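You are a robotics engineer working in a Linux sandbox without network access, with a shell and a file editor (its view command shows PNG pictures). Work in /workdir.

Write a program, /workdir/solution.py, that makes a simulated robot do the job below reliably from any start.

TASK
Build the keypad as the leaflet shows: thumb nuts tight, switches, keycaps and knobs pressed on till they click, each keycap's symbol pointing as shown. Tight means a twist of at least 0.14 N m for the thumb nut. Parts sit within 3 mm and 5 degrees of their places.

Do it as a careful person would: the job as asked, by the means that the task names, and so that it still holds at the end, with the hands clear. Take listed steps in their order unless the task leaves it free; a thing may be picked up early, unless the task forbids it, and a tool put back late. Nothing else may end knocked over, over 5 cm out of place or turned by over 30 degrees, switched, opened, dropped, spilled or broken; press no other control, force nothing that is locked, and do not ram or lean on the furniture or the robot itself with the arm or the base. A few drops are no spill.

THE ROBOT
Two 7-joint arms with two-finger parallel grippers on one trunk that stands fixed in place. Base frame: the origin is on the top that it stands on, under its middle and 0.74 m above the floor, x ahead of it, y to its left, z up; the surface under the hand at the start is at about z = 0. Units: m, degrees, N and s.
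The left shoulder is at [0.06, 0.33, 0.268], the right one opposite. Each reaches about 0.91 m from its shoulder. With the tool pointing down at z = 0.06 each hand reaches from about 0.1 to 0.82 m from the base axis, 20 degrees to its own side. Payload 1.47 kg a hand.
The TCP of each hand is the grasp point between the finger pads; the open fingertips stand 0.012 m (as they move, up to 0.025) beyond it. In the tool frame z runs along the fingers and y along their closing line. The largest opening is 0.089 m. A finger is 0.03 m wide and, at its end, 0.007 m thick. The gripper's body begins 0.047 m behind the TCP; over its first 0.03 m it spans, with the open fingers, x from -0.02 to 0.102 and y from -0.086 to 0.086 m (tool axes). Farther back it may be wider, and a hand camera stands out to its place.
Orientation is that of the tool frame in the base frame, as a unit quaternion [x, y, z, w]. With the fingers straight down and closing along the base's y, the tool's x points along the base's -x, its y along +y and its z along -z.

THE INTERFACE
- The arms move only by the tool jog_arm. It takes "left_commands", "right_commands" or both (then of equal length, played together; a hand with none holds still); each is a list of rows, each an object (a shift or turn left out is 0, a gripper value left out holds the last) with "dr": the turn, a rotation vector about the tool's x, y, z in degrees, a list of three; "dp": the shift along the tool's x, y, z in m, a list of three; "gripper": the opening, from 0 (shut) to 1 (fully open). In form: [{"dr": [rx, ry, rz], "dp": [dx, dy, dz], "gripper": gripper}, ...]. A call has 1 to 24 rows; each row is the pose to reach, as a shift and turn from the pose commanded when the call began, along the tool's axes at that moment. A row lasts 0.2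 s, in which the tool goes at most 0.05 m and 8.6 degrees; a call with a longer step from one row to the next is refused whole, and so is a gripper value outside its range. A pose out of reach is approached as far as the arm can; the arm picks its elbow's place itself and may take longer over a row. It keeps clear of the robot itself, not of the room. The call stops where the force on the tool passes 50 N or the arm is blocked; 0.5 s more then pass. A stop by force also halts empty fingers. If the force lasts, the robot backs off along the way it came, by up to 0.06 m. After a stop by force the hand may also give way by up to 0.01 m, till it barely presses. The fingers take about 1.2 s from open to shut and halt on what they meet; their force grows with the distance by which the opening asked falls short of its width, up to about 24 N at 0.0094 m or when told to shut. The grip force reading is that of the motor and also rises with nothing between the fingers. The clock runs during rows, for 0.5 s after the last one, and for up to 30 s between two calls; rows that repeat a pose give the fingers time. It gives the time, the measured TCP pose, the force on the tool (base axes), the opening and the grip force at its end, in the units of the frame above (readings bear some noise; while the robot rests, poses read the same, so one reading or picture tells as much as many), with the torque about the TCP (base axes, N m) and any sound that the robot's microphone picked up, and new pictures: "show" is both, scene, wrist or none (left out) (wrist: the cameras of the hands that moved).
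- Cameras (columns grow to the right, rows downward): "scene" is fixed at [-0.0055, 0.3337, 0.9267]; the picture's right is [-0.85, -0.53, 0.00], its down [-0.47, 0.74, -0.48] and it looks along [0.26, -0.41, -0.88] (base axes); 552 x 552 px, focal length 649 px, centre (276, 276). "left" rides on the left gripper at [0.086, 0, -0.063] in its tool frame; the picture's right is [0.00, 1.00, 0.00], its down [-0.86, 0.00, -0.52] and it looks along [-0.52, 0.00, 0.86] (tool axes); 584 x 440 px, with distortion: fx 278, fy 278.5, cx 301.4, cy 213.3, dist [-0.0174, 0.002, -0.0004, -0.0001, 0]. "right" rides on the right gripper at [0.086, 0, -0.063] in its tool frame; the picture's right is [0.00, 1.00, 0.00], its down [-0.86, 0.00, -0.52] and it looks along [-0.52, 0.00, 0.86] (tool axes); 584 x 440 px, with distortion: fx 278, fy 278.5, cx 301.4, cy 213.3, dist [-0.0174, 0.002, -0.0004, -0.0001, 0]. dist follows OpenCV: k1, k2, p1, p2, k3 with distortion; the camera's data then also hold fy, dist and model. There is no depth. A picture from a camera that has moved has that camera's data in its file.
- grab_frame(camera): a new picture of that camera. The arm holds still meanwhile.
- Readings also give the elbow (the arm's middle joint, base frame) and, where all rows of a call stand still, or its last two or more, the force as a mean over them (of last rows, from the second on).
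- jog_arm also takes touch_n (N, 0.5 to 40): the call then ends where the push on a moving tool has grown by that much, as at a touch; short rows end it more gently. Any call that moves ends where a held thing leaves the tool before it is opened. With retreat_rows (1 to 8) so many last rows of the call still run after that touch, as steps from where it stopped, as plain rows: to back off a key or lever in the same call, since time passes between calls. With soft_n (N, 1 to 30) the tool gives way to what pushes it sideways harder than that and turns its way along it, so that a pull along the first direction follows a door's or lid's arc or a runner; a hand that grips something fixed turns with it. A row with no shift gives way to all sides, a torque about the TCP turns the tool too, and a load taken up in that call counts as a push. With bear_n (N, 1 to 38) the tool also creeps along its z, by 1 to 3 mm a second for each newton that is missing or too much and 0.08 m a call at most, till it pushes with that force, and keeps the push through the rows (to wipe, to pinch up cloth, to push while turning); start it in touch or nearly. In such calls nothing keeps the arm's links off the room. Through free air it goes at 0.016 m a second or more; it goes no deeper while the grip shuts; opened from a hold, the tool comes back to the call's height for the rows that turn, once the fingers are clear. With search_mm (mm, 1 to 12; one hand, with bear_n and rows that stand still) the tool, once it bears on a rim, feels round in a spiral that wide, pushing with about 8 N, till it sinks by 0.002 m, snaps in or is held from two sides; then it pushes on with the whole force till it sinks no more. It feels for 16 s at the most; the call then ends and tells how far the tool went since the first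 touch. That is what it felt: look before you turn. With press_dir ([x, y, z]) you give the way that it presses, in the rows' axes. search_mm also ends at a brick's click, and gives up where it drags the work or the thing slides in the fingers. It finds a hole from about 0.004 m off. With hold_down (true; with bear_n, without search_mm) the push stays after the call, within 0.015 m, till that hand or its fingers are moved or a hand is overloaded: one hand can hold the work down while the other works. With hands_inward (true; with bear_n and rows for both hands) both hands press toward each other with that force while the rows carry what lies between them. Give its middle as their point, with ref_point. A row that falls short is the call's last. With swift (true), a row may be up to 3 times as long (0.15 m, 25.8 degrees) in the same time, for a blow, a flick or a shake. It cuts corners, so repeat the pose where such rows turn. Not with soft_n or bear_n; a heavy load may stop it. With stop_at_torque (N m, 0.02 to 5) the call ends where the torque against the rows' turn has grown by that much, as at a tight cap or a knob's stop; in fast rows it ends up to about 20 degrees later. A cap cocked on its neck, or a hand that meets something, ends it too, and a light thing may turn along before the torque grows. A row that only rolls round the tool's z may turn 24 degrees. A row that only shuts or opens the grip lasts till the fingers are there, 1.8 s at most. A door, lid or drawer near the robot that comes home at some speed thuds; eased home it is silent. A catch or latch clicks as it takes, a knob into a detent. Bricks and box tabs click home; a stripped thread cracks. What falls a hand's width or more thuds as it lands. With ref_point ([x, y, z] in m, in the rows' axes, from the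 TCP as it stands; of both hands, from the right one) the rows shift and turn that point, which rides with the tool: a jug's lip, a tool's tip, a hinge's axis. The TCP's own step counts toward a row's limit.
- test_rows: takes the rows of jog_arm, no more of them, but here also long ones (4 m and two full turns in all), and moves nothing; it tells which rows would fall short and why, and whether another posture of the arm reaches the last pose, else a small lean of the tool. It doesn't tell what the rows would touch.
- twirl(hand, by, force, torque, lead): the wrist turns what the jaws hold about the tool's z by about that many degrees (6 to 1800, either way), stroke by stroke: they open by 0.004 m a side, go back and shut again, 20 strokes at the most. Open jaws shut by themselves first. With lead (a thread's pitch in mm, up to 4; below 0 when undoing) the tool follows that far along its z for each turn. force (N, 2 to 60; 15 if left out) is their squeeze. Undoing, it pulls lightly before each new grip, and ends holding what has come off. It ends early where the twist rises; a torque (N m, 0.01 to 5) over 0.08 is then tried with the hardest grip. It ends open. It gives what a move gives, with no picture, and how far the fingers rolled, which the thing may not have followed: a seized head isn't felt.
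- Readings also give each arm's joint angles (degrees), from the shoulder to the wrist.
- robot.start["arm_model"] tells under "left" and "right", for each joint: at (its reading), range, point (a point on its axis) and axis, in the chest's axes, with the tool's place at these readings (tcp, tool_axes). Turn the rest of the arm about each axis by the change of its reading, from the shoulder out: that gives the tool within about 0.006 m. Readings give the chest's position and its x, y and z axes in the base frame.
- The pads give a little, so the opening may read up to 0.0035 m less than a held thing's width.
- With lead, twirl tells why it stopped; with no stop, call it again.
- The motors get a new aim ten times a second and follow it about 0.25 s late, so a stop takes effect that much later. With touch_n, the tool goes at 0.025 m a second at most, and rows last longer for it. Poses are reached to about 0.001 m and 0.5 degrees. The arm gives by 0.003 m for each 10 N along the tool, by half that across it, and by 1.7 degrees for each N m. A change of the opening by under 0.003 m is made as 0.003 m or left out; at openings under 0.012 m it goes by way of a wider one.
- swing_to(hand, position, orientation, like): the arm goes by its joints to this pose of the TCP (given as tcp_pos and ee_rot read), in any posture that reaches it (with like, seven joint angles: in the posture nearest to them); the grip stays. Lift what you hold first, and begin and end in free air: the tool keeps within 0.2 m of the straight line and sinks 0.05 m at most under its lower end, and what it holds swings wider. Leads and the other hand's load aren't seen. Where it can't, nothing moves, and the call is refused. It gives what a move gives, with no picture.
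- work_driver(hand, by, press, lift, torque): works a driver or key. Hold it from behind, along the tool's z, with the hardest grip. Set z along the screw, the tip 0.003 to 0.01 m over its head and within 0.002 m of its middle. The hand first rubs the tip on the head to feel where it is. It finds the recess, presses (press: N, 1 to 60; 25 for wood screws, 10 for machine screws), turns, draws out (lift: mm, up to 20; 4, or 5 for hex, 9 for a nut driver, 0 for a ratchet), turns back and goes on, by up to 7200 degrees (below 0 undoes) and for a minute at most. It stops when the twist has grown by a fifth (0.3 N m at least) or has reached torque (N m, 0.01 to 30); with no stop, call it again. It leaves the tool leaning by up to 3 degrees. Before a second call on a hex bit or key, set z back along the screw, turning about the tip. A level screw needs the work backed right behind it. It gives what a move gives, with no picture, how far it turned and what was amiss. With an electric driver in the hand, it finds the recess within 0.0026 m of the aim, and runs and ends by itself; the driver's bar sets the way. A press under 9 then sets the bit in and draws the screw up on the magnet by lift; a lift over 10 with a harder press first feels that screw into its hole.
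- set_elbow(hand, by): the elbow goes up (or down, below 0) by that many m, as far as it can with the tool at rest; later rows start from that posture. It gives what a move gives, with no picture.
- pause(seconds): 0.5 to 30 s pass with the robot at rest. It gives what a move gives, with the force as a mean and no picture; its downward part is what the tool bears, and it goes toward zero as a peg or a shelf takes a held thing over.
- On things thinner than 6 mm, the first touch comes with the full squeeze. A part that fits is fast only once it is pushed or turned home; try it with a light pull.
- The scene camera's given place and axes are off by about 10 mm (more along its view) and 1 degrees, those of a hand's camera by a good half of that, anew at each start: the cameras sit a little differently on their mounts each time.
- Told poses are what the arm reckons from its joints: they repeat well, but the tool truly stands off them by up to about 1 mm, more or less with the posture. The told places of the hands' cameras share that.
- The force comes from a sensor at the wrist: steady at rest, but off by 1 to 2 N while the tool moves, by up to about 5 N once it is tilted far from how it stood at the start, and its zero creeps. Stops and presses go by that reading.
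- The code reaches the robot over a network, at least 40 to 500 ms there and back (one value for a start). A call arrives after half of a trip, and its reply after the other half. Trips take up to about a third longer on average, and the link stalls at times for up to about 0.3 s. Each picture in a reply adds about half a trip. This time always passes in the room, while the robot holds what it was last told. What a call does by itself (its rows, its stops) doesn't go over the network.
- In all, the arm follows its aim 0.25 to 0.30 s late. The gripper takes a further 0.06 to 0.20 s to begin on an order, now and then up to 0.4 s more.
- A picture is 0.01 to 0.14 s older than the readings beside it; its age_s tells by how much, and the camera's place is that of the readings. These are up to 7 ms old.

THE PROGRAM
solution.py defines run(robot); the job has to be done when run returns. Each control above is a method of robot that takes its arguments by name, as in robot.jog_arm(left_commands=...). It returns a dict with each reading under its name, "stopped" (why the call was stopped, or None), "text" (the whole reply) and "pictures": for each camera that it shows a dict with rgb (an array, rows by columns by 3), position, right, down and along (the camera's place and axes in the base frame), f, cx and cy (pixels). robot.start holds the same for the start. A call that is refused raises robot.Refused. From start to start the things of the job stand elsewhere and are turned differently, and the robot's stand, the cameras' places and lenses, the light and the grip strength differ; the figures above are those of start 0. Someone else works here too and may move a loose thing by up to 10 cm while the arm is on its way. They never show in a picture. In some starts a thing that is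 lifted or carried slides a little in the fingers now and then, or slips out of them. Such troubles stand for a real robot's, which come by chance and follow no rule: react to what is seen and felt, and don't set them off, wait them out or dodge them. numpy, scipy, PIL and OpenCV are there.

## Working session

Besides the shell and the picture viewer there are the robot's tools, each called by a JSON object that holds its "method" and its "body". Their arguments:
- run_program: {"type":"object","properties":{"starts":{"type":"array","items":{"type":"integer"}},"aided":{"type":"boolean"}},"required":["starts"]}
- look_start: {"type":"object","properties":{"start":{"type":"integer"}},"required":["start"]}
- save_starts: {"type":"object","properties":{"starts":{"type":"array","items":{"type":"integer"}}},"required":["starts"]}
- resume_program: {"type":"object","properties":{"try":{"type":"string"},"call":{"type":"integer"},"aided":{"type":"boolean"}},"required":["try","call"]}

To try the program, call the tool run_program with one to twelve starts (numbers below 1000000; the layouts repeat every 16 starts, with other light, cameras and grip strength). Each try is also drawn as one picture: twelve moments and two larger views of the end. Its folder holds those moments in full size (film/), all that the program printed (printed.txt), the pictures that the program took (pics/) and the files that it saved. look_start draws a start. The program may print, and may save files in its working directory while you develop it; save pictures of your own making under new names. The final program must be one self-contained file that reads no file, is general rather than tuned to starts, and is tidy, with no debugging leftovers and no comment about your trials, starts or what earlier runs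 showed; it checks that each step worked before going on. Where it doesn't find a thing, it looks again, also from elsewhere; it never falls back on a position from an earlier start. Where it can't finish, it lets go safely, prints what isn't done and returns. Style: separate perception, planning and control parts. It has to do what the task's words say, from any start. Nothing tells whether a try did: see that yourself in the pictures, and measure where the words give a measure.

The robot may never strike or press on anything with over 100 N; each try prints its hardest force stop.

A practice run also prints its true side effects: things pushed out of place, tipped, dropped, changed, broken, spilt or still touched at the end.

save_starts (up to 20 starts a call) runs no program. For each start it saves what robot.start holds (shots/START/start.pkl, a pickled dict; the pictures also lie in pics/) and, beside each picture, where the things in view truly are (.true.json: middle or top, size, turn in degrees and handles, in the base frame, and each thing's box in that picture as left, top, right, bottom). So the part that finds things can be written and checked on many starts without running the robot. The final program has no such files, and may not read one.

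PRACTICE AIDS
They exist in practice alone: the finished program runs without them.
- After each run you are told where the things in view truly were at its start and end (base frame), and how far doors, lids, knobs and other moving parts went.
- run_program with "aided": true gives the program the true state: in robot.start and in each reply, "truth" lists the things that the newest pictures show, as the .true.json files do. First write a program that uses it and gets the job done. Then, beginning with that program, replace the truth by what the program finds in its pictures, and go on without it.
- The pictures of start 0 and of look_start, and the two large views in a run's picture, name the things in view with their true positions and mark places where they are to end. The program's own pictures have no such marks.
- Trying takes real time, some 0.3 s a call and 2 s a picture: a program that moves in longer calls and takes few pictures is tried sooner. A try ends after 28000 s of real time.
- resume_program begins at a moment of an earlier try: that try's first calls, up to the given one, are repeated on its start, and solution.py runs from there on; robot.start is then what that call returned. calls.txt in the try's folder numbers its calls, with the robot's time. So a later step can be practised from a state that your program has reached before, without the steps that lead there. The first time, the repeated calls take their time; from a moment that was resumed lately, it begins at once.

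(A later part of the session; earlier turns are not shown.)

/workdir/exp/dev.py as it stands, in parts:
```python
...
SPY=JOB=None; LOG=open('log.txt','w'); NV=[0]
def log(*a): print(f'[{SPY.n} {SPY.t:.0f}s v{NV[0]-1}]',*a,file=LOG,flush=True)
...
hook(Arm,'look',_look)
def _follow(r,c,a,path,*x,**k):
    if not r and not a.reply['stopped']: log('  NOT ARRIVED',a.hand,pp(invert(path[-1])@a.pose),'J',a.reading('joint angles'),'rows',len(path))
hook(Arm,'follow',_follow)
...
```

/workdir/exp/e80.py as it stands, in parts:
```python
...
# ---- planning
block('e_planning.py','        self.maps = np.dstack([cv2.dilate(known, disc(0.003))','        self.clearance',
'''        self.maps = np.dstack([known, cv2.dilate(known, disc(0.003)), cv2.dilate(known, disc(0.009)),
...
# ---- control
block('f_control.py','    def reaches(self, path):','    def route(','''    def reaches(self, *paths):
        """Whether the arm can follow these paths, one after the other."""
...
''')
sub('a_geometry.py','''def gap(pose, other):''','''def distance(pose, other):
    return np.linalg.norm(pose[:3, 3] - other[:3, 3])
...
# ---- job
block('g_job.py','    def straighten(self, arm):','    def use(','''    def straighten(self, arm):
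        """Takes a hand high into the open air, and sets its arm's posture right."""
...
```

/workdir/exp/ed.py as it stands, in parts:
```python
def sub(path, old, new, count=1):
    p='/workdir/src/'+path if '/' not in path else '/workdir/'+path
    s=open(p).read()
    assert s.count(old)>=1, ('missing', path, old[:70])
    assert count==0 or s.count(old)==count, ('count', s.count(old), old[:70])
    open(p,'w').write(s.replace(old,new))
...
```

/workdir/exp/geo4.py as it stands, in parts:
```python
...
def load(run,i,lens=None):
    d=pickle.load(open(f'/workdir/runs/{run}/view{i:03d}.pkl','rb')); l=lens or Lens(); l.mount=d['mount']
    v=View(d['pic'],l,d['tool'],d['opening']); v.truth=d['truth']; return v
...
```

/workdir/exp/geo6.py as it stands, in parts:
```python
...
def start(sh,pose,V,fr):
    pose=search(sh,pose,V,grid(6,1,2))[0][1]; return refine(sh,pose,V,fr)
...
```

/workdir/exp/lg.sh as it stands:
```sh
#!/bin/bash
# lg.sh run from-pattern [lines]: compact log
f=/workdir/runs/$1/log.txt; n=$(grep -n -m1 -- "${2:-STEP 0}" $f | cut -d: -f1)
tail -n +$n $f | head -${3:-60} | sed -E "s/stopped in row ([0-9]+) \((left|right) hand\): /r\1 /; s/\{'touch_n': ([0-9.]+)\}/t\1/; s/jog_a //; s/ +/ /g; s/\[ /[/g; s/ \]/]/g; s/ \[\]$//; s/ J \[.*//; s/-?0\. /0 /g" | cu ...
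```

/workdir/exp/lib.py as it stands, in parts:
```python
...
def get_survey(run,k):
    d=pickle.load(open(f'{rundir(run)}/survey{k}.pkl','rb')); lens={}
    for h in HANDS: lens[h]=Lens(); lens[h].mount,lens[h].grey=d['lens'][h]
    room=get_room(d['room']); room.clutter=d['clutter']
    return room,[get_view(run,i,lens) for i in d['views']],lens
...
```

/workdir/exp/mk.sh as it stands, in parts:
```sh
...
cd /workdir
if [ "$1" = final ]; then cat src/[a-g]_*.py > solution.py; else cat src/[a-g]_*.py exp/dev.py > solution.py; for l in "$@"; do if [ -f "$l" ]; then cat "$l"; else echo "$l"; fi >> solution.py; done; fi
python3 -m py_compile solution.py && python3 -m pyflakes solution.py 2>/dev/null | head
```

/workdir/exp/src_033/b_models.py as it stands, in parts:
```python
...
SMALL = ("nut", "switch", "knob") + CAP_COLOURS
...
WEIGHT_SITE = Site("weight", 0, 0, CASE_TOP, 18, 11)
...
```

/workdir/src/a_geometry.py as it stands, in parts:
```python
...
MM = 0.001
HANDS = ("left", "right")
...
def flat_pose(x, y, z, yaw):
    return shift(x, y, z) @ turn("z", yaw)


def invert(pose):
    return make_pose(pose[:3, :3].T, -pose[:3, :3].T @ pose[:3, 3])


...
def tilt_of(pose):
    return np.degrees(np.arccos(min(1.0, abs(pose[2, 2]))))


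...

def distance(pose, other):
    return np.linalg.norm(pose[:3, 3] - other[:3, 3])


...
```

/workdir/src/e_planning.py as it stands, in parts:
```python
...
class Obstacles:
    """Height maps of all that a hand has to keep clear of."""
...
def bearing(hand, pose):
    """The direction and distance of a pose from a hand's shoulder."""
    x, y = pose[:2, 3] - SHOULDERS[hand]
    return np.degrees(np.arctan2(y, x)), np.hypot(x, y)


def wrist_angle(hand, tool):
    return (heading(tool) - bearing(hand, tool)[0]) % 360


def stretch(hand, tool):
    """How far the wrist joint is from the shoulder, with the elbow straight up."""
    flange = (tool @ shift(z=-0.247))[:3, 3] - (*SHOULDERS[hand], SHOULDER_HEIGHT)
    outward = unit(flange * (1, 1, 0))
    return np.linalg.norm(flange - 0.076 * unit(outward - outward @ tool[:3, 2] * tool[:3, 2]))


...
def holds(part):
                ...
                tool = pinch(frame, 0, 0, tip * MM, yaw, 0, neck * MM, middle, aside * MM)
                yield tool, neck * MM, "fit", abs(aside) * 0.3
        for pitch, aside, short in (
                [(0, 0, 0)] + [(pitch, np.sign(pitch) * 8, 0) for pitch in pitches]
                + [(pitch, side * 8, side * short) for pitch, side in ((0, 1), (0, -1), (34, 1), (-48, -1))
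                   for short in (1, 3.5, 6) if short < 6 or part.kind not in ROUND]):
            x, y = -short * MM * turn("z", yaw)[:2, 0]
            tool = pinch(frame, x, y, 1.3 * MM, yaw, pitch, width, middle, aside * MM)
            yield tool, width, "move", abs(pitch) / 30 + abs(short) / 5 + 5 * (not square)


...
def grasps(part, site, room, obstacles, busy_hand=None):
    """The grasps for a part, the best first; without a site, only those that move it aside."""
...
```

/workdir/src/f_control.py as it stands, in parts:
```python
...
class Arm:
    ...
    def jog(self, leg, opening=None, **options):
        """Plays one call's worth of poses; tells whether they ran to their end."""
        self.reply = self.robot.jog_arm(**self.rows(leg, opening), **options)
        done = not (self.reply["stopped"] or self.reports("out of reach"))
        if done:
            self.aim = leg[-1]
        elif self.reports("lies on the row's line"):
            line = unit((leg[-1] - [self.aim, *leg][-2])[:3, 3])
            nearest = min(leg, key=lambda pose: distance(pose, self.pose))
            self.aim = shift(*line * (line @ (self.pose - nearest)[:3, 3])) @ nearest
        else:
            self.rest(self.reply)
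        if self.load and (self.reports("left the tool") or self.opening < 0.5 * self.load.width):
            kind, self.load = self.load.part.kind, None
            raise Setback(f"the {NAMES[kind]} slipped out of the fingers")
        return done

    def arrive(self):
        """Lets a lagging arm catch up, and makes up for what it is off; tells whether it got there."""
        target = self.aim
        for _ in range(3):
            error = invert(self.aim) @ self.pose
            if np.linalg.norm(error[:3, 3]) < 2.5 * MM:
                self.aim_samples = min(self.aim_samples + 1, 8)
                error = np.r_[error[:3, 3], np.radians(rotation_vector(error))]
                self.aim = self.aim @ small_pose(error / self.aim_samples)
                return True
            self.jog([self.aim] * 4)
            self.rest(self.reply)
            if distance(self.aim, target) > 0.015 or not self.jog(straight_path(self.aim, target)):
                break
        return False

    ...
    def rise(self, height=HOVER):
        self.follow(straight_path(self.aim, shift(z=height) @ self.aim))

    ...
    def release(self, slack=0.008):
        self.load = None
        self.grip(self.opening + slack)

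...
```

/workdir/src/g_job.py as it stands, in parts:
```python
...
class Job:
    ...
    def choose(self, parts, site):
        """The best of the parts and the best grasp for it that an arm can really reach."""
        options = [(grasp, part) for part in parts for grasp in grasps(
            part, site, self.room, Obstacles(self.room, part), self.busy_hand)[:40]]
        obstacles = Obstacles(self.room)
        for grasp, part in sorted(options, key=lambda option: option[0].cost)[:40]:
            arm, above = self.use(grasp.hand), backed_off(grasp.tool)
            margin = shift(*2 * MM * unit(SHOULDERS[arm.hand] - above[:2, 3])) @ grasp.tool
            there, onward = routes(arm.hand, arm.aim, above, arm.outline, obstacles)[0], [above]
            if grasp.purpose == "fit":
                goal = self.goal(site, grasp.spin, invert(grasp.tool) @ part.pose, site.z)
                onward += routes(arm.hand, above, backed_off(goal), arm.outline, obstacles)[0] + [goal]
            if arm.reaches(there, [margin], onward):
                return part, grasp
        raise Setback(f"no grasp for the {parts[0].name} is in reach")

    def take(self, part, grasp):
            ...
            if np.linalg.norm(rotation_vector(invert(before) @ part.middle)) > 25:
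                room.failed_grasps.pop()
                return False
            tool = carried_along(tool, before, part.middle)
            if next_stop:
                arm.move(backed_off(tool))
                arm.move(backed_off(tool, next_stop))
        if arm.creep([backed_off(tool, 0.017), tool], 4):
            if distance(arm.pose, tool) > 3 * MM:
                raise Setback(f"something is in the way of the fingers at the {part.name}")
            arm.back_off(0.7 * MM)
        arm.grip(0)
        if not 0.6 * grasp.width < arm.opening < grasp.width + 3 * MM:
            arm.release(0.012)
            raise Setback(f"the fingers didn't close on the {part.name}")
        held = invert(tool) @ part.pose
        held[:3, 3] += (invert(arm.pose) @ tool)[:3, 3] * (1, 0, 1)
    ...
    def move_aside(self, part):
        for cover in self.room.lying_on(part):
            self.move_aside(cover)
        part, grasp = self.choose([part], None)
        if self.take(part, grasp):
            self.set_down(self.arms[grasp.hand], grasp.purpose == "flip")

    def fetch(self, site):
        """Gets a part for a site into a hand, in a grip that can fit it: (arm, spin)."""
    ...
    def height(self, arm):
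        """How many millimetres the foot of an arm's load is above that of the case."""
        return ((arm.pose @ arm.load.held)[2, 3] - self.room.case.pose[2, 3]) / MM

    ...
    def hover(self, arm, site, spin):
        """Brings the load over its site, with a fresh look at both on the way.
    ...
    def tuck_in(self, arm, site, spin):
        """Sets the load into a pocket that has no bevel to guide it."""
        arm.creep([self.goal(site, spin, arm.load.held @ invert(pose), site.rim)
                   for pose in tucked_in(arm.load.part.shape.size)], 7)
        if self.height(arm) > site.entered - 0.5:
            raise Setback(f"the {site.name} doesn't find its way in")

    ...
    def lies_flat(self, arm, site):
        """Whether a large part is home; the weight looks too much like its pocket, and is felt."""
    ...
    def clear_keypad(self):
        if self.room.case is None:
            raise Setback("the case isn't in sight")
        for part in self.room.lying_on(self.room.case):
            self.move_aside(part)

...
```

```bash
cd /workdir && cat > exp/e81.py <<'E'
from ed import *
sub('a_geometry.py','def distance(pose, other):','def separation(pose, other):')
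sub('f_control.py','distance(pose, self.pose)','separation(pose, self.pose)')
sub('f_control.py','distance(self.aim, target)','separation(self.aim, target)')
sub('g_job.py','distance(arm.pose, tool)','separation(arm.pose, tool)')
sub('exp/dev.py','''def _follow(r,c,a,path,*x,**k):
    if not r and not a.reply['stopped']:''','''def _follow(r,c,a,path,*x,**k):
    if not r and path and not a.reply['stopped']:''')
E
cd exp && python3 e81.py && cd .. && cat > exp/x_near.py <<'E'
def _near(job):
    room=job.room; rng=np.random.default_rng(int(abs(SPY.start['left_tcp_pos'][0])*1e4))
    def near(_):
        while True:
            P=[p for p in room.loose if p.kind in SMALL and min(bearing(h,p.pose)[1] for h in HANDS)<0.16]
            if not P: return
            log('NEAR',P[0].kind,[np.array(bearing(h,P[0].pose))*(1,1e3) for h in HANDS])
            job.move_aside(P[0])
    def weight(site):
        job.clear_keypad(); arm,spin=job.fetch(site)
        for k in range(7):
            job.hover(arm,site,spin); true=arm.load.held
            e=rng.uniform(-1,1,3)*(1.3,1.3,1.2)*(k>0)
            arm.load.held=true@invert(flat_pose(e[0]*MM,e[1]*MM,0,e[2]))
            try: job.tuck_in(arm,site,spin); ok=True
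            except Setback:
                ok=False
                if not arm.load: raise
            log('TUCK',e,ok,'h %.1f'%job.height(arm)); arm.load.held=true
            arm.rise(0.02)
        job.hover(arm,site,spin); job.tuck_in(arm,site,spin); arm.release(0.012); arm.rise(); log('FLAT',job.lies_flat(arm,site))
    job.steps=lambda:[('case',job.place_case,None),('near',near,None),('w',weight,WEIGHT_SITE)]
EXPERIMENT=_near
E
exp/mk.sh exp/x_near.py "ATTEMPTS=3"; python3 - <<'E'
import sys; sys.path.insert(0,'/workdir/exp')
from lib import *
for run,k in (('033_start0',1),('033_start5',1),('033_start6',1),('033_start11',1),('033_start14',1),('033_start15',1)):
    room,V,lens=get_survey(run,k)
    for p in room.loose:
        if p.kind in SMALL and min(bearing(h,p.pose)[1] for h in HANDS)<0.14:
            t=time.time(); G=grasps(p,None,room,Obstacles(room,p))
            print(run,p.kind,np.array(min((bearing(h,p.pose) for h in HANDS),key=lambda b:b[1]))*(1,1e3),len(G),'%.1fs'%(time.time()-t))
            for g in G[:4]: print('    ',g.hand,'cost %.1f wrist %.0f tilt %.0f d %.0f span %.3f w %.1f'%(g.cost,wrist_angle(g.hand,g.tool),tilt_of(g.tool),1e3*bearing(g.hand,g.tool)[1],stretch(g.hand,g.tool),g.width*1e3))
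E
```

```text
033_start0 green [56.45 82.63] 504 0.3s
     right cost 13.6 wrist 164 tilt 34 d 96 span 0.169 w 17.8
     right cost 13.8 wrist 164 tilt 34 d 93 span 0.166 w 17.8
     right cost 13.9 wrist 164 tilt 34 d 91 span 0.164 w 17.8
     right cost 13.9 wrist 163 tilt 34 d 90 span 0.163 w 17.8
033_start5 switch [-1.95 95.15] 504 0.3s
     left cost 12.6 wrist 360 tilt 48 d 113 span 0.247 w 15.6
     left cost 12.7 wrist 360 tilt 48 d 111 span 0.244 w 15.6
     left cost 12.8 wrist 360 tilt 48 d 108 span 0.242 w 15.6
     left cost 12.9 wrist 360 tilt 48 d 107 span 0.241 w 15.6
033_start6 switch [-10.54 102.75] 504 0.3s
     left cost 10.3 wrist 153 tilt 34 d 113 span 0.181 w 15.6
     left cost 10.4 wrist 334 tilt 48 d 119 span 0.244 w 15.6
     left cost 10.4 wrist 334 tilt 48 d 117 span 0.242 w 15.6
     left cost 10.4 wrist 152 tilt 34 d 111 span 0.179 w 15.6
033_start11 white [ 74.28 102.59] 504 0.3s
     right cost 8.7 wrist 165 tilt 34 d 116 span 0.189 w 17.8
     right cost 8.8 wrist 165 tilt 34 d 113 span 0.186 w 17.8
     right cost 8.9 wrist 164 tilt 34 d 111 span 0.184 w 17.8
     right cost 9.0 wrist 164 tilt 34 d 110 span 0.183 w 17.8
033_start11 green [  8.52 104.25] 504 0.3s
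     right cost 9.5 wrist 332 tilt 48 d 122 span 0.246 w 17.8
     right cost 9.5 wrist 331 tilt 48 d 120 span 0.244 w 17.8
     right cost 9.5 wrist 331 tilt 48 d 118 span 0.241 w 17.8
     right cost 9.5 wrist 330 tilt 48 d 117 span 0.240 w 17.8
033_start14 green [ 23.49 106.54] 504 0.3s
     right cost 7.8 wrist 164 tilt 34 d 120 span 0.192 w 17.8
     right cost 7.9 wrist 164 tilt 34 d 117 span 0.190 w 17.8
     right cost 8.0 wrist 164 tilt 34 d 115 span 0.187 w 17.8
     right cost 8.1 wrist 164 tilt 34 d 114 span 0.186 w 17.8
033_start15 switch [-37.15 108.43] 504 0.2s
     left cost 9.0 wrist 325 tilt 48 d 121 span 0.240 w 15.6
     left cost 9.0 wrist 326 tilt 48 d 123 span 0.242 w 15.6
     left cost 9.1 wrist 324 tilt 48 d 119 span 0.237 w 15.6
     left cost 9.1 wrist 324 tilt 48 d 118 span 0.236 w 15.6
```

```bash
cd /workdir && cat > exp/e82.py <<'E'
from ed import *
sub('e_planning.py','abs(short) / 5 + 5','abs(short) / 3 + 5')
sub('g_job.py','self.busy_hand)[:40]]','self.busy_hand)[:60]]')
sub('g_job.py','option[0].cost)[:40]:','option[0].cost)[:60]:')
E
cd exp && python3 e82.py && cd .. && exp/mk.sh exp/x_near.py "ATTEMPTS=3"
```

```text
(no output)
```

{"method": "run_program", "body": {"starts": [0,5,6,11,14,15], "aided": true}}

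```text
start 0: the program ran to its end; ended at 406 s after 298 calls; force stops 0; side effects: none; picture: runs/036_start0/film.png
truly, at the start (base frame, m): keypad case middle [0.28, -0.07, 0.017], turned -84.0 degrees; brass weight middle [0.102, 0.217, 0.005], turned -28.0 degrees; circuit board middle [0.421, -0.162, 0.027], turned 80.0 degrees; switch plate middle [0.44, -0.163, 0.016], turned -89.0 degrees; thumb nut middle [0.362, -0.013, 0.007], turned 139.0 degrees; thumb nut middle [0.197, -0.23, 0.007], turned 1.0 degrees; key switch middle [0.369, 0.048, 0.008], turned -96.0 degrees; key switch middle [0.151, -0.056, 0.008], turned 3.0 degrees; key switch middle [0.375, 0.257, 0.008], turned -97.0 degrees; key switch middle [0.196, -0.059, 0.008], turned -4.0 degrees; key switch middle [0.207, 0.239, 0.008], turned -131.0 degrees; key switch middle [0.232, 0.101, 0.008], turned 145.0 degrees; red keycap middle [0.374, -0.082, 0.006], turned 68.0 degrees; green keycap middle [0.104, -0.261, 0.006], turned 126.0 degrees; yellow keycap middle [0.286, -0.21, 0.006], turned 85.0 degrees; white keycap middle [0.369, -0.3, 0.006], turned 14.0 degrees
truly, at the end (base frame, m): keypad case middle [0.28, -0.07, 0.017], turned -84.0 degrees; brass weight middle [0.102, 0.217, 0.005], turned -28.0 degrees; circuit board middle [0.421, -0.162, 0.027], turned 80.0 degrees; switch plate middle [0.44, -0.163, 0.016], turned -89.0 degrees; thumb nut middle [0.362, -0.013, 0.007], turned 139.0 degrees; thumb nut middle [0.197, -0.23, 0.007], turned 1.0 degrees; key switch middle [0.369, 0.048, 0.008], turned -96.0 degrees; key switch middle [0.151, -0.056, 0.008], turned 3.0 degrees; key switch middle [0.375, 0.257, 0.008], turned -97.0 degrees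; key switch middle [0.196, -0.059, 0.008], turned -4.0 degrees; key switch middle [0.207, 0.239, 0.008], turned -131.0 degrees; key switch middle [0.232, 0.101, 0.008], turned 145.0 degrees; red keycap middle [0.374, -0.082, 0.006], turned 68.0 degrees; green keycap middle [0.104, -0.28, 0.006], turned 132.0 degrees; yellow keycap middle [0.286, -0.21, 0.006], turned 85.0 degrees; white keycap middle [0.369, -0.3, 0.006], turned 14.0 degrees
Trying again, as something is in the way of the fingers at the green keycap.
Trying again, as the fingers didn't close on the green keycap.
Trying again, as no grasp for the green keycap is in reach.
Not done: near, w

start 5: the program ran to its end; ended at 669 s after 365 calls; force stops 0; side effects: none; picture: runs/036_start5/film.png
truly, at the start (base frame, m): keypad case middle [0.14, 0.106, 0.017], turned 63.0 degrees; brass weight middle [0.265, 0.214, 0.005], turned -115.0 degrees; circuit board middle [0.426, 0.238, 0.02], turned 120.0 degrees; switch plate middle [0.436, -0.105, 0.016], turned -90.0 degrees; thumb nut middle [0.362, -0.095, 0.007], turned 59.0 degrees; thumb nut middle [0.243, 0.031, 0.007], turned -14.0 degrees; key switch middle [0.155, 0.327, 0.008], turned -94.0 degrees; key switch middle [0.36, 0.0, 0.008], turned 89.0 degrees; key switch middle [0.127, -0.047, 0.008], turned 89.0 degrees; key switch middle [0.338, -0.204, 0.008], turned -65.0 degrees; key switch middle [0.28, 0.338, 0.008], turned 5.0 degrees; key switch middle [0.292, 0.041, 0.008], turned -13.0 degrees; red keycap middle [0.449, -0.254, 0.006], turned 115.0 degrees; green keycap middle [0.275, -0.16, 0.006], turned -128.0 degrees; yellow keycap middle [0.432, -0.322, 0.006], turned 28.0 degrees; white keycap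 middle [0.231, -0.116, 0.006], turned 84.0 degrees
truly, at the end (base frame, m): keypad case middle [0.222, 0.118, 0.017], turned 3.0 degrees; brass weight middle [0.222, 0.119, 0.015], turned -177.0 degrees; circuit board middle [0.426, 0.238, 0.02], turned 120.0 degrees; switch plate middle [0.436, -0.105, 0.016], turned -90.0 degrees; thumb nut middle [0.362, -0.095, 0.007], turned 59.0 degrees; thumb nut middle [0.243, 0.031, 0.007], turned -14.0 degrees; key switch middle [0.312, 0.29, 0.008], turned -151.0 degrees; key switch middle [0.36, 0.0, 0.008], turned 89.0 degrees; key switch middle [0.127, -0.047, 0.008], turned 89.0 degrees; key switch middle [0.338, -0.204, 0.008], turned -65.0 degrees; key switch middle [0.28, 0.338, 0.008], turned 5.0 degrees; key switch middle [0.292, 0.041, 0.008], turned -13.0 degrees; red keycap middle [0.449, -0.254, 0.006], turned 115.0 degrees; green keycap middle [0.275, -0.16, 0.006], turned -128.0 degrees; yellow keycap middle [0.432, -0.322, 0.006], turned 28.0 degrees; white keycap middle [0.231, -0.116, 0.006], turned 84.0 degrees
Trying again, as the weight doesn't find its way in.
The keypad is built.

start 6: the program ran to its end; ended at 509 s after 341 calls; force stops 0; side effects: none; picture: runs/036_start6/film.png
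truly, at the start (base frame, m): keypad case middle [0.283, 0.049, 0.017], turned -91.0 degrees; brass weight middle [0.152, 0.232, 0.005], turned -37.0 degrees; circuit board middle [0.483, 0.017, 0.019], turned 92.0 degrees; switch plate middle [0.432, -0.034, 0.016], turned -88.0 degrees; thumb nut middle [0.307, -0.135, 0.007], turned 171.0 degrees; thumb nut middle [0.36, -0.192, 0.007], turned -100.0 degrees; key switch middle [0.361, 0.3, 0.008], turned 11.0 degrees; key switch middle [0.278, 0.214, 0.008], turned -175.0 degrees; key switch middle [0.36, 0.202, 0.008], turned 40.0 degrees; key switch middle [0.23, 0.332, 0.008], turned 18.0 degrees; key switch middle [0.182, 0.17, 0.008], turned 137.0 degrees; key switch middle [0.161, 0.311, 0.008], turned -129.0 degrees; red keycap middle [0.129, -0.12, 0.006], turned -110.0 degrees; green keycap middle [0.122, 0.061, 0.006], turned 85.0 degrees; yellow keycap middle [0.216, -0.012, 0.006], turned -79.0 degrees; white keycap middle [0.148, -0.035, 0.006], turned -110.0 degrees
truly, at the end (base frame, m): keypad case middle [0.28, 0.052, 0.017], turned -90.0 degrees; brass weight middle [0.285, 0.05, 0.025], turned -88.0 degrees; circuit board middle [0.264, -0.156, 0.01], turned 105.0 degrees; switch plate middle [0.504, -0.238, 0.002], turned 165.0 degrees; thumb nut middle [0.307, -0.135, 0.007], turned 171.0 degrees; thumb nut middle [0.36, -0.192, 0.007], turned -100.0 degrees; key switch middle [0.361, 0.3, 0.008], turned 11.0 degrees; key switch middle [0.278, 0.214, 0.008], turned -175.0 degrees; key switch middle [0.36, 0.202, 0.008], turned 40.0 degrees; key switch middle [0.23, 0.332, 0.008], turned 18.0 degrees; key switch middle [0.182, 0.17, 0.008], turned 137.0 degrees; key switch middle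 [0.299, 0.266, 0.008], turned -150.0 degrees; red keycap middle [0.129, -0.12, 0.006], turned -110.0 degrees; green keycap middle [0.122, 0.061, 0.006], turned 85.0 degrees; yellow keycap middle [0.216, -0.012, 0.006], turned -79.0 degrees; white keycap middle [0.148, -0.035, 0.006], turned -110.0 degrees
Trying again, as the weight slipped out of the fingers.
Trying again, as no weight is in sight.
Trying again, as no weight is in sight.
Not done: w

start 11: the program ran to its end; ended at 456 s after 316 calls; force stops 0; side effects: pad weight is still touched; picture: runs/036_start11/film.png
truly, at the start (base frame, m): keypad case middle [0.315, -0.074, 0.017], turned -89.0 degrees; brass weight middle [0.379, 0.177, 0.005], turned -90.0 degrees; circuit board middle [0.385, 0.201, 0.019], turned -7.0 degrees; switch plate middle [0.435, -0.155, 0.016], turned -90.0 degrees; thumb nut middle [0.427, -0.294, 0.007], turned 57.0 degrees; thumb nut middle [0.23, -0.213, 0.007], turned 17.0 degrees; key switch middle [0.368, 0.089, 0.008], turned -14.0 degrees; key switch middle [0.249, 0.247, 0.008], turned 84.0 degrees; key switch middle [0.212, 0.224, 0.008], turned 177.0 degrees; key switch middle [0.321, -0.199, 0.008], turned 107.0 degrees; key switch middle [0.104, -0.02, 0.008], turned -54.0 degrees; key switch middle [0.31, 0.099, 0.008], turned 5.0 degrees; red keycap middle [0.36, -0.299, 0.006], turned 38.0 degrees; green keycap middle [0.163, -0.314, 0.006], turned 155.0 degrees; yellow keycap middle [0.495, -0.061, 0.006], turned 101.0 degrees; white keycap middle [0.088, -0.231, 0.006], turned 147.0 degrees
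truly, at the end (base frame, m): keypad case middle [0.308, -0.066, 0.017], turned -87.0 degrees; brass weight middle [0.285, -0.089, 0.196], turned -88.0 degrees; circuit board middle [0.18, 0.121, 0.01], turned -45.0 degrees; switch plate middle [0.435, -0.155, 0.016], turned -90.0 degrees; thumb nut middle [0.427, -0.294, 0.007], turned 57.0 degrees; thumb nut middle [0.23, -0.213, 0.007], turned 17.0 degrees; key switch middle [0.368, 0.089, 0.008], turned -14.0 degrees; key switch middle [0.249, 0.247, 0.008], turned 84.0 degrees; key switch middle [0.212, 0.224, 0.008], turned 177.0 degrees; key switch middle [0.321, -0.199, 0.008], turned 107.0 degrees; key switch middle [0.104, -0.02, 0.008], turned -54.0 degrees; key switch middle [0.31, 0.099, 0.008], turned 5.0 degrees; red keycap middle [0.36, -0.299, 0.006], turned 38.0 degrees; green keycap middle [0.299, -0.298, 0.006], turned 150.0 degrees; yellow keycap middle [0.495, -0.061, 0.006], turned 101.0 degrees; white keycap middle [0.181, -0.058, 0.006], turned 150.0 degrees
Trying again, as no weight is in sight.
Trying again, as the weight isn't where it was.
Trying again, as the weight doesn't find its way in.
The hands aren't clear, as the arm can't swing clear.
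Not done: w

start 14: the program ran to its end; ended at 387 s after 248 calls; force stops 0; side effects: none; picture: runs/036_start14/film.png
truly, at the start (base frame, m): keypad case middle [0.245, -0.037, 0.017], turned -91.0 degrees; brass weight middle [0.003, 0.092, 0.005], turned -146.0 degrees; circuit board middle [0.356, 0.092, 0.014], turned -11.0 degrees; switch plate middle [0.38, -0.116, 0.016], turned -101.0 degrees; thumb nut middle [0.262, 0.175, 0.007], turned 117.0 degrees; thumb nut middle [0.17, -0.066, 0.007], turned -151.0 degrees; key switch middle [0.171, 0.011, 0.008], turned -163.0 degrees; key switch middle [0.129, -0.061, 0.008], turned 132.0 degrees; key switch middle [0.15, 0.083, 0.008], turned -82.0 degrees; key switch middle [0.301, 0.342, 0.008], turned 132.0 degrees; key switch middle [0.105, 0.106, 0.008], turned 64.0 degrees; key switch middle [0.218, 0.139, 0.008], turned -79.0 degrees; red keycap middle [0.174, -0.185, 0.006], turned -10.0 degrees; green keycap middle [0.158, -0.287, 0.006], turned -174.0 degrees; yellow keycap middle [0.073, -0.049, 0.006], turned -126.0 degrees; white keycap middle [0.316, -0.127, 0.006], turned -165.0 degrees
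truly, at the end (base frame, m): keypad case middle [0.242, -0.031, 0.017], turned -90.0 degrees; brass weight middle [0.242, -0.031, 0.015], turned 90.0 degrees; circuit board middle [0.356, 0.092, 0.014], turned -11.0 degrees; switch plate middle [0.38, -0.116, 0.016], turned -101.0 degrees; thumb nut middle [0.262, 0.175, 0.007], turned 117.0 degrees; thumb nut middle [0.17, -0.066, 0.007], turned -151.0 degrees; key switch middle [0.171, 0.011, 0.008], turned -163.0 degrees; key switch middle [0.129, -0.061, 0.008], turned 132.0 degrees; key switch middle [0.15, 0.083, 0.008], turned -82.0 degrees; key switch middle [0.301, 0.342, 0.008], turned 132.0 degrees; key switch middle [0.105, 0.106, 0.008], turned 64.0 degrees; key switch middle [0.218, 0.139, 0.008], turned -79.0 degrees; red keycap middle [0.174, -0.185, 0.006], turned -10.0 degrees; green keycap middle [0.314, -0.286, 0.006], turned -179.0 degrees; yellow keycap middle [0.073, -0.049, 0.006], turned -126.0 degrees; white keycap middle [0.316, -0.127, 0.006], turned -165.0 degrees
Trying again, as the knob isn't where it was.
The keypad is built.

start 15: the program ran to its end; ended at 531 s after 326 calls; force stops 0; side effects: none; picture: runs/036_start15/film.png
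truly, at the start (base frame, m): keypad case middle [0.295, 0.06, 0.017], turned -90.0 degrees; brass weight middle [0.295, 0.214, 0.005], turned -88.0 degrees; circuit board middle [0.415, -0.165, 0.018], turned -47.0 degrees; switch plate middle [0.452, -0.036, 0.016], turned -92.0 degrees; thumb nut middle [0.247, -0.123, 0.007], turned -59.0 degrees; thumb nut middle [0.374, 0.12, 0.007], turned -174.0 degrees; key switch middle [0.431, 0.375, 0.008], turned -113.0 degrees; key switch middle [0.377, 0.034, 0.008], turned 178.0 degrees; key switch middle [0.203, 0.109, 0.008], turned 21.0 degrees; key switch middle [0.201, 0.318, 0.008], turned 11.0 degrees; key switch middle [0.146, 0.264, 0.008], turned -77.0 degrees; red keycap middle [0.238, 0.164, 0.006], turned 11.0 degrees; green keycap middle [0.266, -0.233, 0.006], turned 103.0 degrees; yellow keycap middle [0.302, -0.179, 0.006], turned 48.0 degrees; white keycap middle [0.162, -0.16, 0.006], turned -88.0 degrees; blue keycap middle [0.373, -0.227, 0.006], turned 165.0 degrees
truly, at the end (base frame, m): keypad case middle [0.309, 0.049, 0.017], turned -85.0 degrees; brass weight middle [0.309, 0.048, 0.015], turned -85.0 degrees; circuit board middle [0.415, -0.165, 0.018], turned -47.0 degrees; switch plate middle [0.452, -0.036, 0.016], turned -92.0 degrees; thumb nut middle [0.247, -0.123, 0.007], turned -59.0 degrees; thumb nut middle [0.374, 0.12, 0.007], turned -174.0 degrees; key switch middle [0.377, 0.034, 0.008], turned 178.0 degrees; key switch middle [0.203, 0.109, 0.008], turned 21.0 degrees; key switch middle [0.336, 0.29, 0.008], turned -60.0 degrees; green keycap middle [0.266, -0.233, 0.006], turned 103.0 degrees; yellow keycap middle [0.302, -0.179, 0.006], turned 48.0 degrees;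 white keycap middle [0.162, -0.16, 0.006], turned -88.0 degrees; blue keycap middle [0.373, -0.227, 0.006], turned 165.0 degrees; purple keycap middle [0.383, -0.017, 0.006], turned -114.0 degrees; dial knob middle [0.228, -0.006, 0.008], turned 42.0 degrees; dial knob middle [0.167, -0.072, 0.008], turned -84.0 degrees
Trying again, as the weight doesn't find its way in.
The keypad is built.
```

```bash
cd /workdir; for k in 0 5 6 11 14 15; do echo == $k; grep -h "NEAR\|CHOOSE\|SETBACK\|NOT ARR\|SET DOWN\|TUCK\|FLAT\|Error\|out of reach" runs/036_start$k/log.txt | sed -E 's/ +/ /g' | cut -c1-170; done
```

```text
== 0
[53 65s v15] NEAR green [array([-85.69, 592.92]), array([57.05, 81.93])]
[65 99s v15] CHOOSE green [ 104.56 -261.25 -0.01 127.98] right move cost 18.1 head -112 wrist 190 tilt 34 open 38 spin 0 span 0.164
[73 114s v17] jog_a r {'touch_n': 4} z 45.9 F [-0.2, 0.2, -0.3] w 38.4 ["right hand out of reach, approached as far as the arm can: row 3 (row 3: the arm would meet the r
[73 114s v17] SETBACK something is in the way of the fingers at the green keycap
[141 217s v34] NEAR green [array([-85.62, 592.7 ]), array([56.72, 82.57])]
[150 217s v34] CHOOSE green [ 105.31 -260.97 -0. 127.03] right move cost 18.5 head 67 wrist 9 tilt 48 open 38 spin 0 span 0.230
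[161 244s v36] SETBACK the fingers didn't close on the green keycap
[231 369s v55] NEAR green [array([-85.79, 611.23]), array([48.32, 67.51])]
[298 391s v55] SETBACK no grasp for the green keycap is in reach
== 5
[55 98s v15] CHOOSE case [140.8 105.27 0.36 62.82] left move cost 4.9 head 63 wrist 133 tilt 0 open 76 spin 0 span 0.163
[72 125s v18] SET DOWN case [215.95 109.92 0. 0. 0. -0.26] 
[123 190s v34] NEAR switch [array([-1.79, 95.16]), array([ 81.76, 663.88])]
[126 217s v34] CHOOSE switch [155.11 327.03 0.03 -2.75] left move cost 12.9 head -3 wrist 359 tilt 48 open 30 spin 0 span 0.241
[144 251s v37] SET DOWN switch [312.41 289.56 0. 0. 0. -60.21] 
[148 256s v37] CHOOSE weight [264.66 213.86 1.02 65.36] left fit cost 0.1 head -115 wrist 275 tilt 0 open 40 spin 0 span 0.160
[165 284s v41] SETBACK the weight doesn't find its way in
[165 284s v41] TUCK [-0. 0. -0.] False h 18.9
[172 300s v42] SETBACK the weight doesn't find its way in
[172 300s v42] TUCK [ 0.25 1.08 -0.25] False h 19.1
[179 314s v43] SETBACK the weight doesn't find its way in
[179 314s v43] TUCK [ 1.03 -0.57 1.11] False h 18.4
[186 329s v44] SETBACK the weight doesn't find its way in
[186 329s v44] TUCK [-0.06 0.53 0.29] False h 18.7
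[193 344s v45] SETBACK the weight doesn't find its way in
[193 344s v45] TUCK [ 1.07 -1.16 -0.62] False h 18.9
[200 359s v46] SETBACK the weight doesn't find its way in
[200 359s v46] TUCK [ 0.32 1.08 -0.09] False h 18.4
[207 374s v47] SETBACK the weight doesn't find its way in
[207 374s v47] TUCK [ 0.95 1.09 -0.32] False h 18.6
[214 389s v48] SETBACK the weight doesn't find its way in
[221 400s v48] SET DOWN weight [312.56 217.52 0. 0. 0. 30.01] 
[284 500s v67] CHOOSE weight [313.54 218.58 0.86 29.62] left fit cost 0.0 head 30 wrist 53 tilt 0 open 40 spin 0 span 0.201
[302 541s v71] TUCK [0. 0. 0.] True h 16.3
[309 557s v72] TUCK [ 1.09 -0.5 -0.59] True h 16.0
[316 571s v73] SETBACK the weight doesn't find its way in
[316 571s v73] TUCK [-1.24 0.93 -0.73] False h 19.5
[323 586s v74] SETBACK the weight doesn't find its way in
[323 586s v74] TUCK [-0.89 0.39 0.18] False h 19.4
[330 601s v75] SETBACK the weight doesn't find its way in
[330 601s v75] TUCK [ 0.6 0.39 -0.41] False h 19.7
[339 619s v76] TUCK [-1.1 -0.36 0.12] True h 16.0
[346 634s v77] TUCK [0.49 1.12 0.92] True h 15.8
[363 663s v78] FLAT True
== 6
[52 52s v15] NEAR knob [array([-80.42, 558.41]), array([ 49.64, 143.57])]
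[53 52s v15] CHOOSE knob [ 152.98 -220.61 0.01 0. ] right move cost 5.3 head 90 wrist 40 tilt 24 open 34 spin 0 span 0.161
[70 105s v18] SET DOWN knob [ 204.1 -129.9 0. 0. 0. -0.08] 
[70 105s v18] NEAR switch [array([-10.51, 103.15]), array([ 81.01, 649.16])]
[73 110s v18] CHOOSE switch [161.42 311.18 0.01 49.98] left move cost 10.4 head -40 wrist 334 tilt 48 open 30 spin 0 span 0.239
[91 138s v21] SET DOWN switch [299.2 265.85 0. 0. 0. 30.16] 
[95 143s v21] CHOOSE weight [152.71 232.95 0.32 143.47] left move cost 5.3 head 143 wrist 189 tilt 24 open 40 spin 0 span 0.176
[112 164s v24] SET DOWN weight [180.34 122.1 0. 0. 0. 164.86] 
[113 164s v24] CHOOSE weight [180.34 122.1 0. 164.86] left fit cost 0.2 head 165 wrist 225 tilt 0 open 40 spin 180 span 0.164
[130 187s v28] TUCK [-0. 0. 0.] True h 15.7
[137 200s v29] TUCK [ 0.8 -0.11 0.39] True h 15.5
[144 214s v30] SETBACK the weight doesn't find its way in
[144 214s v30] TUCK [-0.62 -0.36 -0.99] False h 19.6
[151 227s v31] SETBACK the weight doesn't find its way in
[151 227s v31] TUCK [-1.25 1.01 -0.07] False h 19.9
[160 242s v32] SETBACK the weight doesn't find its way in
[160 242s v32] TUCK [-0.28 0.19 -0.82] False h 19.2
[167 255s v33] SETBACK the weight doesn't find its way in
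[167 255s v33] TUCK [ 0.9 1.13 -1.12] False h 19.7
[173 261s v34] SETBACK the weight slipped out of the fingers
[249 372s v56] CHOOSE board [479.9 17.65 8.89 92.4 ] left move cost 6.5 head 2 wrist 35 tilt 19 open 20 spin 0 span 0.489
[267 404s v59] SET DOWN board [ 264.43 -155.31 0. 0. 0. 104.78] 
[267 404s v59] SETBACK no weight is in sight
[320 454s v75] CHOOSE plate [432.08 -33.51 13.61 -87.84] right move cost 4.6 head -88 wrist 234 tilt 0 open 72 spin 0 span 0.400
[337 501s v78] SET DOWN plate [ 504.48 -237.93 0. 0. 0. 165.03] 
[337 501s v78] SETBACK no weight is in sight
== 11
[53 54s v15] NEAR white [array([-87.12, 561.91]), array([ 74.07, 102.75])]
[57 87s v15] CHOOSE white [ 88.2 -231.2 -0.04 147.82] right move cost 8.5 head -122 wrist 165 tilt 34 open 32 spin 0 span 0.183
[74 112s v18] SET DOWN white [180.06 -58.28 0. 0. 0. 150.02] 
[74 112s v18] NEAR green [array([-80.91, 652.84]), array([ 8.47, 104.28])]
[75 112s v18] CHOOSE green [ 163.14 -314.64 -0.02 154.61] right move cost 9.1 head -25 wrist 330 tilt 48 open 32 spin 0 span 0.240
[92 137s v21] SET DOWN green [ 299.9 -298.16 0. 0. 0. 150.15] 
[95 141s v21] CHOOSE board [383.95 201.11 9.51 -7. ] left move cost 4.9 head 173 wrist 193 tilt 0 open 52 spin 0 span 0.316
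[112 162s v24] SET DOWN board [179.9 121.67 0. 0. 0. -44.68] 
[112 162s v24] SETBACK no weight is in sight
[186 260s v46] CHOOSE weight [378.42 177.99 -0.39 90.32] left fit cost 0.6 head 90 wrist 116 tilt 0 open 40 spin 180 span 0.277
[193 266s v48] SETBACK the weight isn't where it was
[246 313s v64] CHOOSE weight [378.32 177.53 0.05 90.33] right fit cost 0.8 head -90 wrist 212 tilt 0 open 40 spin 180 span 0.523
[263 361s v68] TUCK [ 0. 0. -0.] True h 16.0
[270 374s v69] TUCK [-1.28 -1.02 1.18] True h 15.6
[277 388s v70] TUCK [-0.31 -0.71 0.93] True h 16.1
[284 401s v71] TUCK [-0.56 -0.78 -1.15] True h 15.7
[291 414s v72] TUCK [-1.02 -0.71 0.9 ] True h 16.2
[298 428s v73] TUCK [ 0.91 -0.63 0.48] True h 15.9
[305 441s v74] TUCK [ 0.92 -1.13 -0.68] True h 16.3
[312 454s v75] SETBACK the weight doesn't find its way in
[316 456s v75] SETBACK the arm can't swing clear
== 14
[52 50s v15] NEAR knob [array([-79.18, 151.8 ]), array([ 86.81, 511.69])]
[55 85s v15] CHOOSE knob [ 88.49 180.9 -0.02 -0. ] left move cost 5.7 head 60 wrist 140 tilt 24 open 34 spin 0 span 0.169
[59 90s v16] SETBACK the knob isn't where it was
[124 188s v35] NEAR green [array([-81. , 625.03]), array([ 23.58, 106.67])]
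[127 194s v35] CHOOSE green [ 157.77 -287.34 0.01 -173.6 ] right move cost 8.0 head -174 wrist 164 tilt 34 open 32 spin 0 span 0.187
[144 216s v38] SET DOWN green [ 312.47 -286.35 0. 0. 0. 179.97] 
[144 216s v38] NEAR knob [array([-107.28, 117.22]), array([ 93.64, 549.18])]
[150 224s v38] CHOOSE knob [ 25.18 218.08 0.04 -4.37] left move cost 6.8 head 86 wrist 193 tilt 24 open 34 spin 0 span 0.149
[167 249s v41] SET DOWN knob [287.67 253.95 0. 0. 0. 89.98] 
[168 249s v41] CHOOSE weight [ 2.2 93.1 -1.09 -146.36] left fit cost 0.3 head -146 wrist 317 tilt 0 open 40 spin 180 span 0.168
[186 279s v45] TUCK [-0. -0. -0.] True h 15.7
[193 292s v46] SETBACK the weight doesn't find its way in
[193 292s v46] TUCK [ 0.62 0.21 -1.08] False h 19.6
[200 304s v47] SETBACK the weight doesn't find its way in
[200 304s v47] TUCK [-0.1 -0.08 -1.04] False h 20.2
[207 318s v48] SETBACK the weight doesn't find its way in
[207 318s v48] TUCK [-0.19 -0.56 -1.15] False h 20.4
[216 333s v49] TUCK [-0.69 -1.09 0.98] True h 15.6
[223 346s v50] SETBACK the weight doesn't find its way in
[223 346s v50] TUCK [-1.26 0.95 0.14] False h 19.5
[230 359s v51] TUCK [ 0.29 -1.04 1.13] True h 15.8
[244 380s v52] FLAT True
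== 15
[52 53s v15] NEAR switch [array([-37.17, 108.61]), array([ 81.72, 600.65])]
[55 88s v15] CHOOSE switch [146.55 264.39 0.01 13.1 ] left move cost 9.1 head -77 wrist 324 tilt 48 open 30 spin 0 span 0.237
[72 118s v18] SET DOWN switch [336.15 289.87 0. 0. 0. 30.01] 
[72 118s v18] NEAR switch [array([ -4.74, 141.26]), array([ 77.75, 663.44])]
[76 122s v18] CHOOSE switch [200.77 318.33 0. 10.97] left move cost 5.3 head -169 wrist 196 tilt 24 open 30 spin 0 span 0.172
[93 145s v21] SET DOWN switch [372.34 205.99 0. 0. 0. -0.22] 
[94 145s v21] CHOOSE weight [294.98 214.47 0.05 -88.5 ] left fit cost 0.1 head -89 wrist 298 tilt 0 open 40 spin 0 span 0.186
[111 172s v25] SETBACK the weight doesn't find its way in
[111 172s v25] TUCK [-0. 0. -0.] False h 20.0
[118 185s v26] SETBACK the weight doesn't find its way in
[118 185s v26] TUCK [ 0.43 0.57 -0.62] False h 19.6
[127 200s v27] SETBACK the weight doesn't find its way in
[127 200s v27] TUCK [-0.58 1.08 0.26] False h 19.3
[134 214s v28] TUCK [-0.25 0.81 1.13] True h 16.4
[141 227s v29] TUCK [-0.64 -0.04 0.43] True h 16.4
[148 241s v30] TUCK [ 1.08 -0.14 1.16] True h 16.3
[155 254s v31] TUCK [ 1.1 -1.21 1.08] True h 16.0
[162 267s v32] SETBACK the weight doesn't find its way in
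[171 279s v32] SET DOWN weight [288.11 230.15 0. 0. 0. -60.1 ] 
[247 385s v54] CHOOSE weight [287.57 231.3 -0.19 -60.26] left fit cost 0.0 head -60 wrist 323 tilt 0 open 40 spin 0 span 0.172
[265 419s v58] TUCK [-0. 0. 0.] True h 15.2
[272 433s v59] SETBACK the weight doesn't find its way in
[272 433s v59] TUCK [ 0.69 -0.72 -1.11] False h 19.5
[279 445s v60] SETBACK the weight doesn't find its way in
[279 445s v60] TUCK [-1.2 1.11 0.7 ] False h 19.5
[286 458s v61] SETBACK the weight doesn't find its way in
[286 458s v61] TUCK [ 0.57 1.2 -0.3 ] False h 19.5
[293 472s v62] TUCK [-1.28 -0.4 0.82] True h 15.9
[300 486s v63] TUCK [ 0.91 -1.05 -0.18] True h 15.7
[307 499s v64] SETBACK the weight doesn't find its way in
[307 499s v64] TUCK [ 0.7 1.28 -0.23] False h 19.4
[324 526s v65] FLAT True
```

```bash
cd /workdir && exp/lg.sh 036_start14 "CHOOSE weight" 60 190 | grep -v "short r\|short l\|SETBACK" | tail -n +6; exp/lg.sh 036_start11 "TUCK \[ 0.92" 12 300
```

```text
[184 268s v45] inhand weight air sup 0.71 d(tool) [0 -0.02 -0.07] [-0.46 -0.37 0.06] true d[-0.19 -0.09 0.04] yaw 90.0 tilt 0
[184 268s v45] track True sup 0.85 d [-0.17 0.27 0.81 -0.02] z 0.1
[185 274s v45] l t7 z 52.4 F [1.8, -0.3, -1.4] w 26.0 part [-0.87 -1.11 23.35 5.21 -5.17 179.75]
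[186 279s v45] l t7 z 45.0 F [-0.8, 0.6, 2.5] w 26.0 part [-0.83 -0.74 15.69 0 0 -179.93]
[186 279s v45] TUCK [0 0 -0.] True h 15.7
[191 281s v46] inhand weight air sup 0.75 d(tool) [0 -0.02 -0.11] [-0.5 -0.43 0.06] true d[0 -0.61 0.01] yaw 89.0 tilt 0
[191 281s v46] track True sup 0.84 d [-0.61 -0.49 0.24 0.14] z 0.3
[192 287s v46] l t7 z 53.1 F [0.0, -3.2, -1.7] w 26.0 part [-0.71 -1.09 23.89 5.08 -5.45 179.96]
[193 292s v46] l t7 z 49.2 F [0.3, 0.0, 0.2] w 26.0 part [-0.76 -0.99 19.65 -0.08 -0.08 -179.96] ['r21 touch']
[193 292s v46] TUCK [0.62 0.21 -1.08] False h 19.6
[198 294s v47] inhand weight air sup 0.75 d(tool) [0 -0.02 -0.1] [-0.44 -0.4 0.11] true d[-0.62 -0.38 0.41] yaw 89.0 tilt 1
[198 294s v47] track True sup 0.85 d [-1.33 -0.53 -0.23 -0.1] z 0.1
[199 300s v47] l t7 z 52.7 F [2.2, -2.0, -2.0] w 26.0 part [-0.8 -1.52 23.59 4.94 -4.63 -179.85]
[200 304s v47] l t7 z 49.5 F [0.3, 0.0, -1.9] w 26.0 part [-0.84 -1.11 20.18 0 0.49 179.95] ['r21 touch']
[200 304s v47] TUCK [-0.1 -0.08 -1.04] False h 20.2
[205 307s v48] inhand weight air sup 0.68 d(tool) [0 -0.02 -0.06] [-0.26 -0.28 0.13] true d[-0.51 -0.48 0.54] yaw 89.0 tilt 2
[205 307s v48] track True sup 0.84 d [-0.71 -0.35 0.15 0.19] z 0.3
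[206 313s v48] l t7 z 52.9 F [0.3, 0.7, 0.0] w 26.0 part [-0.91 -1.76 23.56 5.33 -3.6 -179.98]
[207 318s v48] l t7 z 49.9 F [0.1, -0.2, -2.1] w 26.0 part [-1.5 -0.92 20.44 0.09 1.05 -179.81] ['r22 touch']
[207 318s v48] TUCK [-0.19 -0.56 -1.15] False h 20.4
[214 322s v49] inhand weight air sup 0.63 d(tool) [0 -0.01 -0.24] [-0.55 -0.32 -0.11] true d[-0.15 -0.76 0.27] yaw 89.0 tilt 0
[214 322s v49] track True sup 0.86 d [0.16 -0.16 0.1 -0.17] z 0.4
[215 328s v49] l t7 z 51.9 F [1.2, -0.4, -1.6] w 26.0 part [-1.24 -0.8 22.42 5.01 -5.04 179.95]
[216 333s v49] l t7 z 45.2 F [-0.6, 0.5, 2.1] w 26.0 part [-1.13 -1.23 15.63 0 0 -179.99]
[216 333s v49] TUCK [-0.69 -1.09 0.98] True h 15.6
[221 335s v50] inhand weight air sup 0.74 d(tool) [0 -0.02 -0.19] [-0.76 -0.24 0.03] true d[-1.04 0.8 -0.77] yaw 89.0 tilt 1
[221 335s v50] track True sup 0.85 d [-0.71 -0.16 -0.1 0.42] z 0.3
[222 341s v50] l t7 z 52.5 F [3.2, -0.7, -0.7] w 26.0 part [-1.59 -0.41 23.24 4.96 -5.1 179.8]
[223 346s v50] l t7 z 49.0 F [0.9, 0.7, 0.4] w 26.0 part [-0.85 -0.27 19.53 0.08 -0.08 179.78] ['r21 touch']
[223 346s v50] TUCK [-1.26 0.95 0.14] False h 19.5
[228 348s v51] inhand weight air sup 0.73 d(tool) [0 -0.02 -0.13] [-0.86 -0.17 0.08] true d[-0.89 -0.27 0.68] yaw 90.0 tilt 1
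[228 348s v51] track True sup 0.85 d [0.02 -0.6 -0.18 0.22] z 0.1
[229 354s v51] l t7 z 53.0 F [1.5, -2.9, -1.9] w 26.0 part [-0.83 -1.22 23.88 5.48 -4.57 179.89]
[230 359s v51] l t7 z 45.1 F [-0.7, 0.9, 2.3] w 26.0 part [-0.83 -1.12 15.81 0 0.32 179.78]
[230 359s v51] TUCK [0.29 -1.04 1.13] True h 15.8
[235 361s v52] inhand weight air sup 0.71 d(tool) [0 -0.02 -0.11] [-0.9 -0.16 0.06] true d[-0.42 0.12 0.3] yaw 90.0 tilt 1
[235 361s v52] track True sup 0.83 d [-1.33 -0.54 0.2 0.25] z 0.3
[236 367s v52] l t7 z 52.6 F [2.2, -1.4, -0.7] w 26.0 part [-0.48 -0.54 23.35 5.26 -4.64 179.96]
[237 372s v52] l t7 z 45.1 F [-0.7, 1.7, 3.1] w 26.0 part [-1.44 -0.68 15.61 0.08 0.24 -179.91]
[243 379s v52] l t3 z 44.2 F [0.2, 0.1, 0.5] w 0.0 ['r8 touch']
[243 379s v52] top 19.5
[244 380s v52] FLAT True
[248 387s v52] END real 595 cpu 85
[305 441s v74] TUCK [0.92 -1.13 -0.68] True h 16.3
[310 444s v75] inhand weight air sup 0.92 d(tool) [0.01 -0.01 -0.42] [0.11 -0.76 0.08] true d[-0.21 0.58 0.35] yaw -87.0 tilt 0
[310 444s v75] track True sup 0.92 d [-2.17 -0.51 0.12 -0.23] z 0.4
[311 449s v75] r t7 z 51.4 F [1.9, -4.4, 1.0] w 26.0 part [-0.89 -1.22 22.27 4.67 -5.21 179.81]
[312 454s v75] r t7 z 48.2 F [-0.1, -0.9, 0.1] w 26.0 part [-1.28 -1.65 18.83 -0.02 -1.3 -179.82] ['r18 touch']
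[312 454s v75] SETBACK the weight doesn't find its way in
[316 456s v75] REFUSED swing_to it found no way there; nothing moved
[316 456s v75] SETBACK the arm can't swing clear
[316 456s v75] END real 698 cpu 126
```

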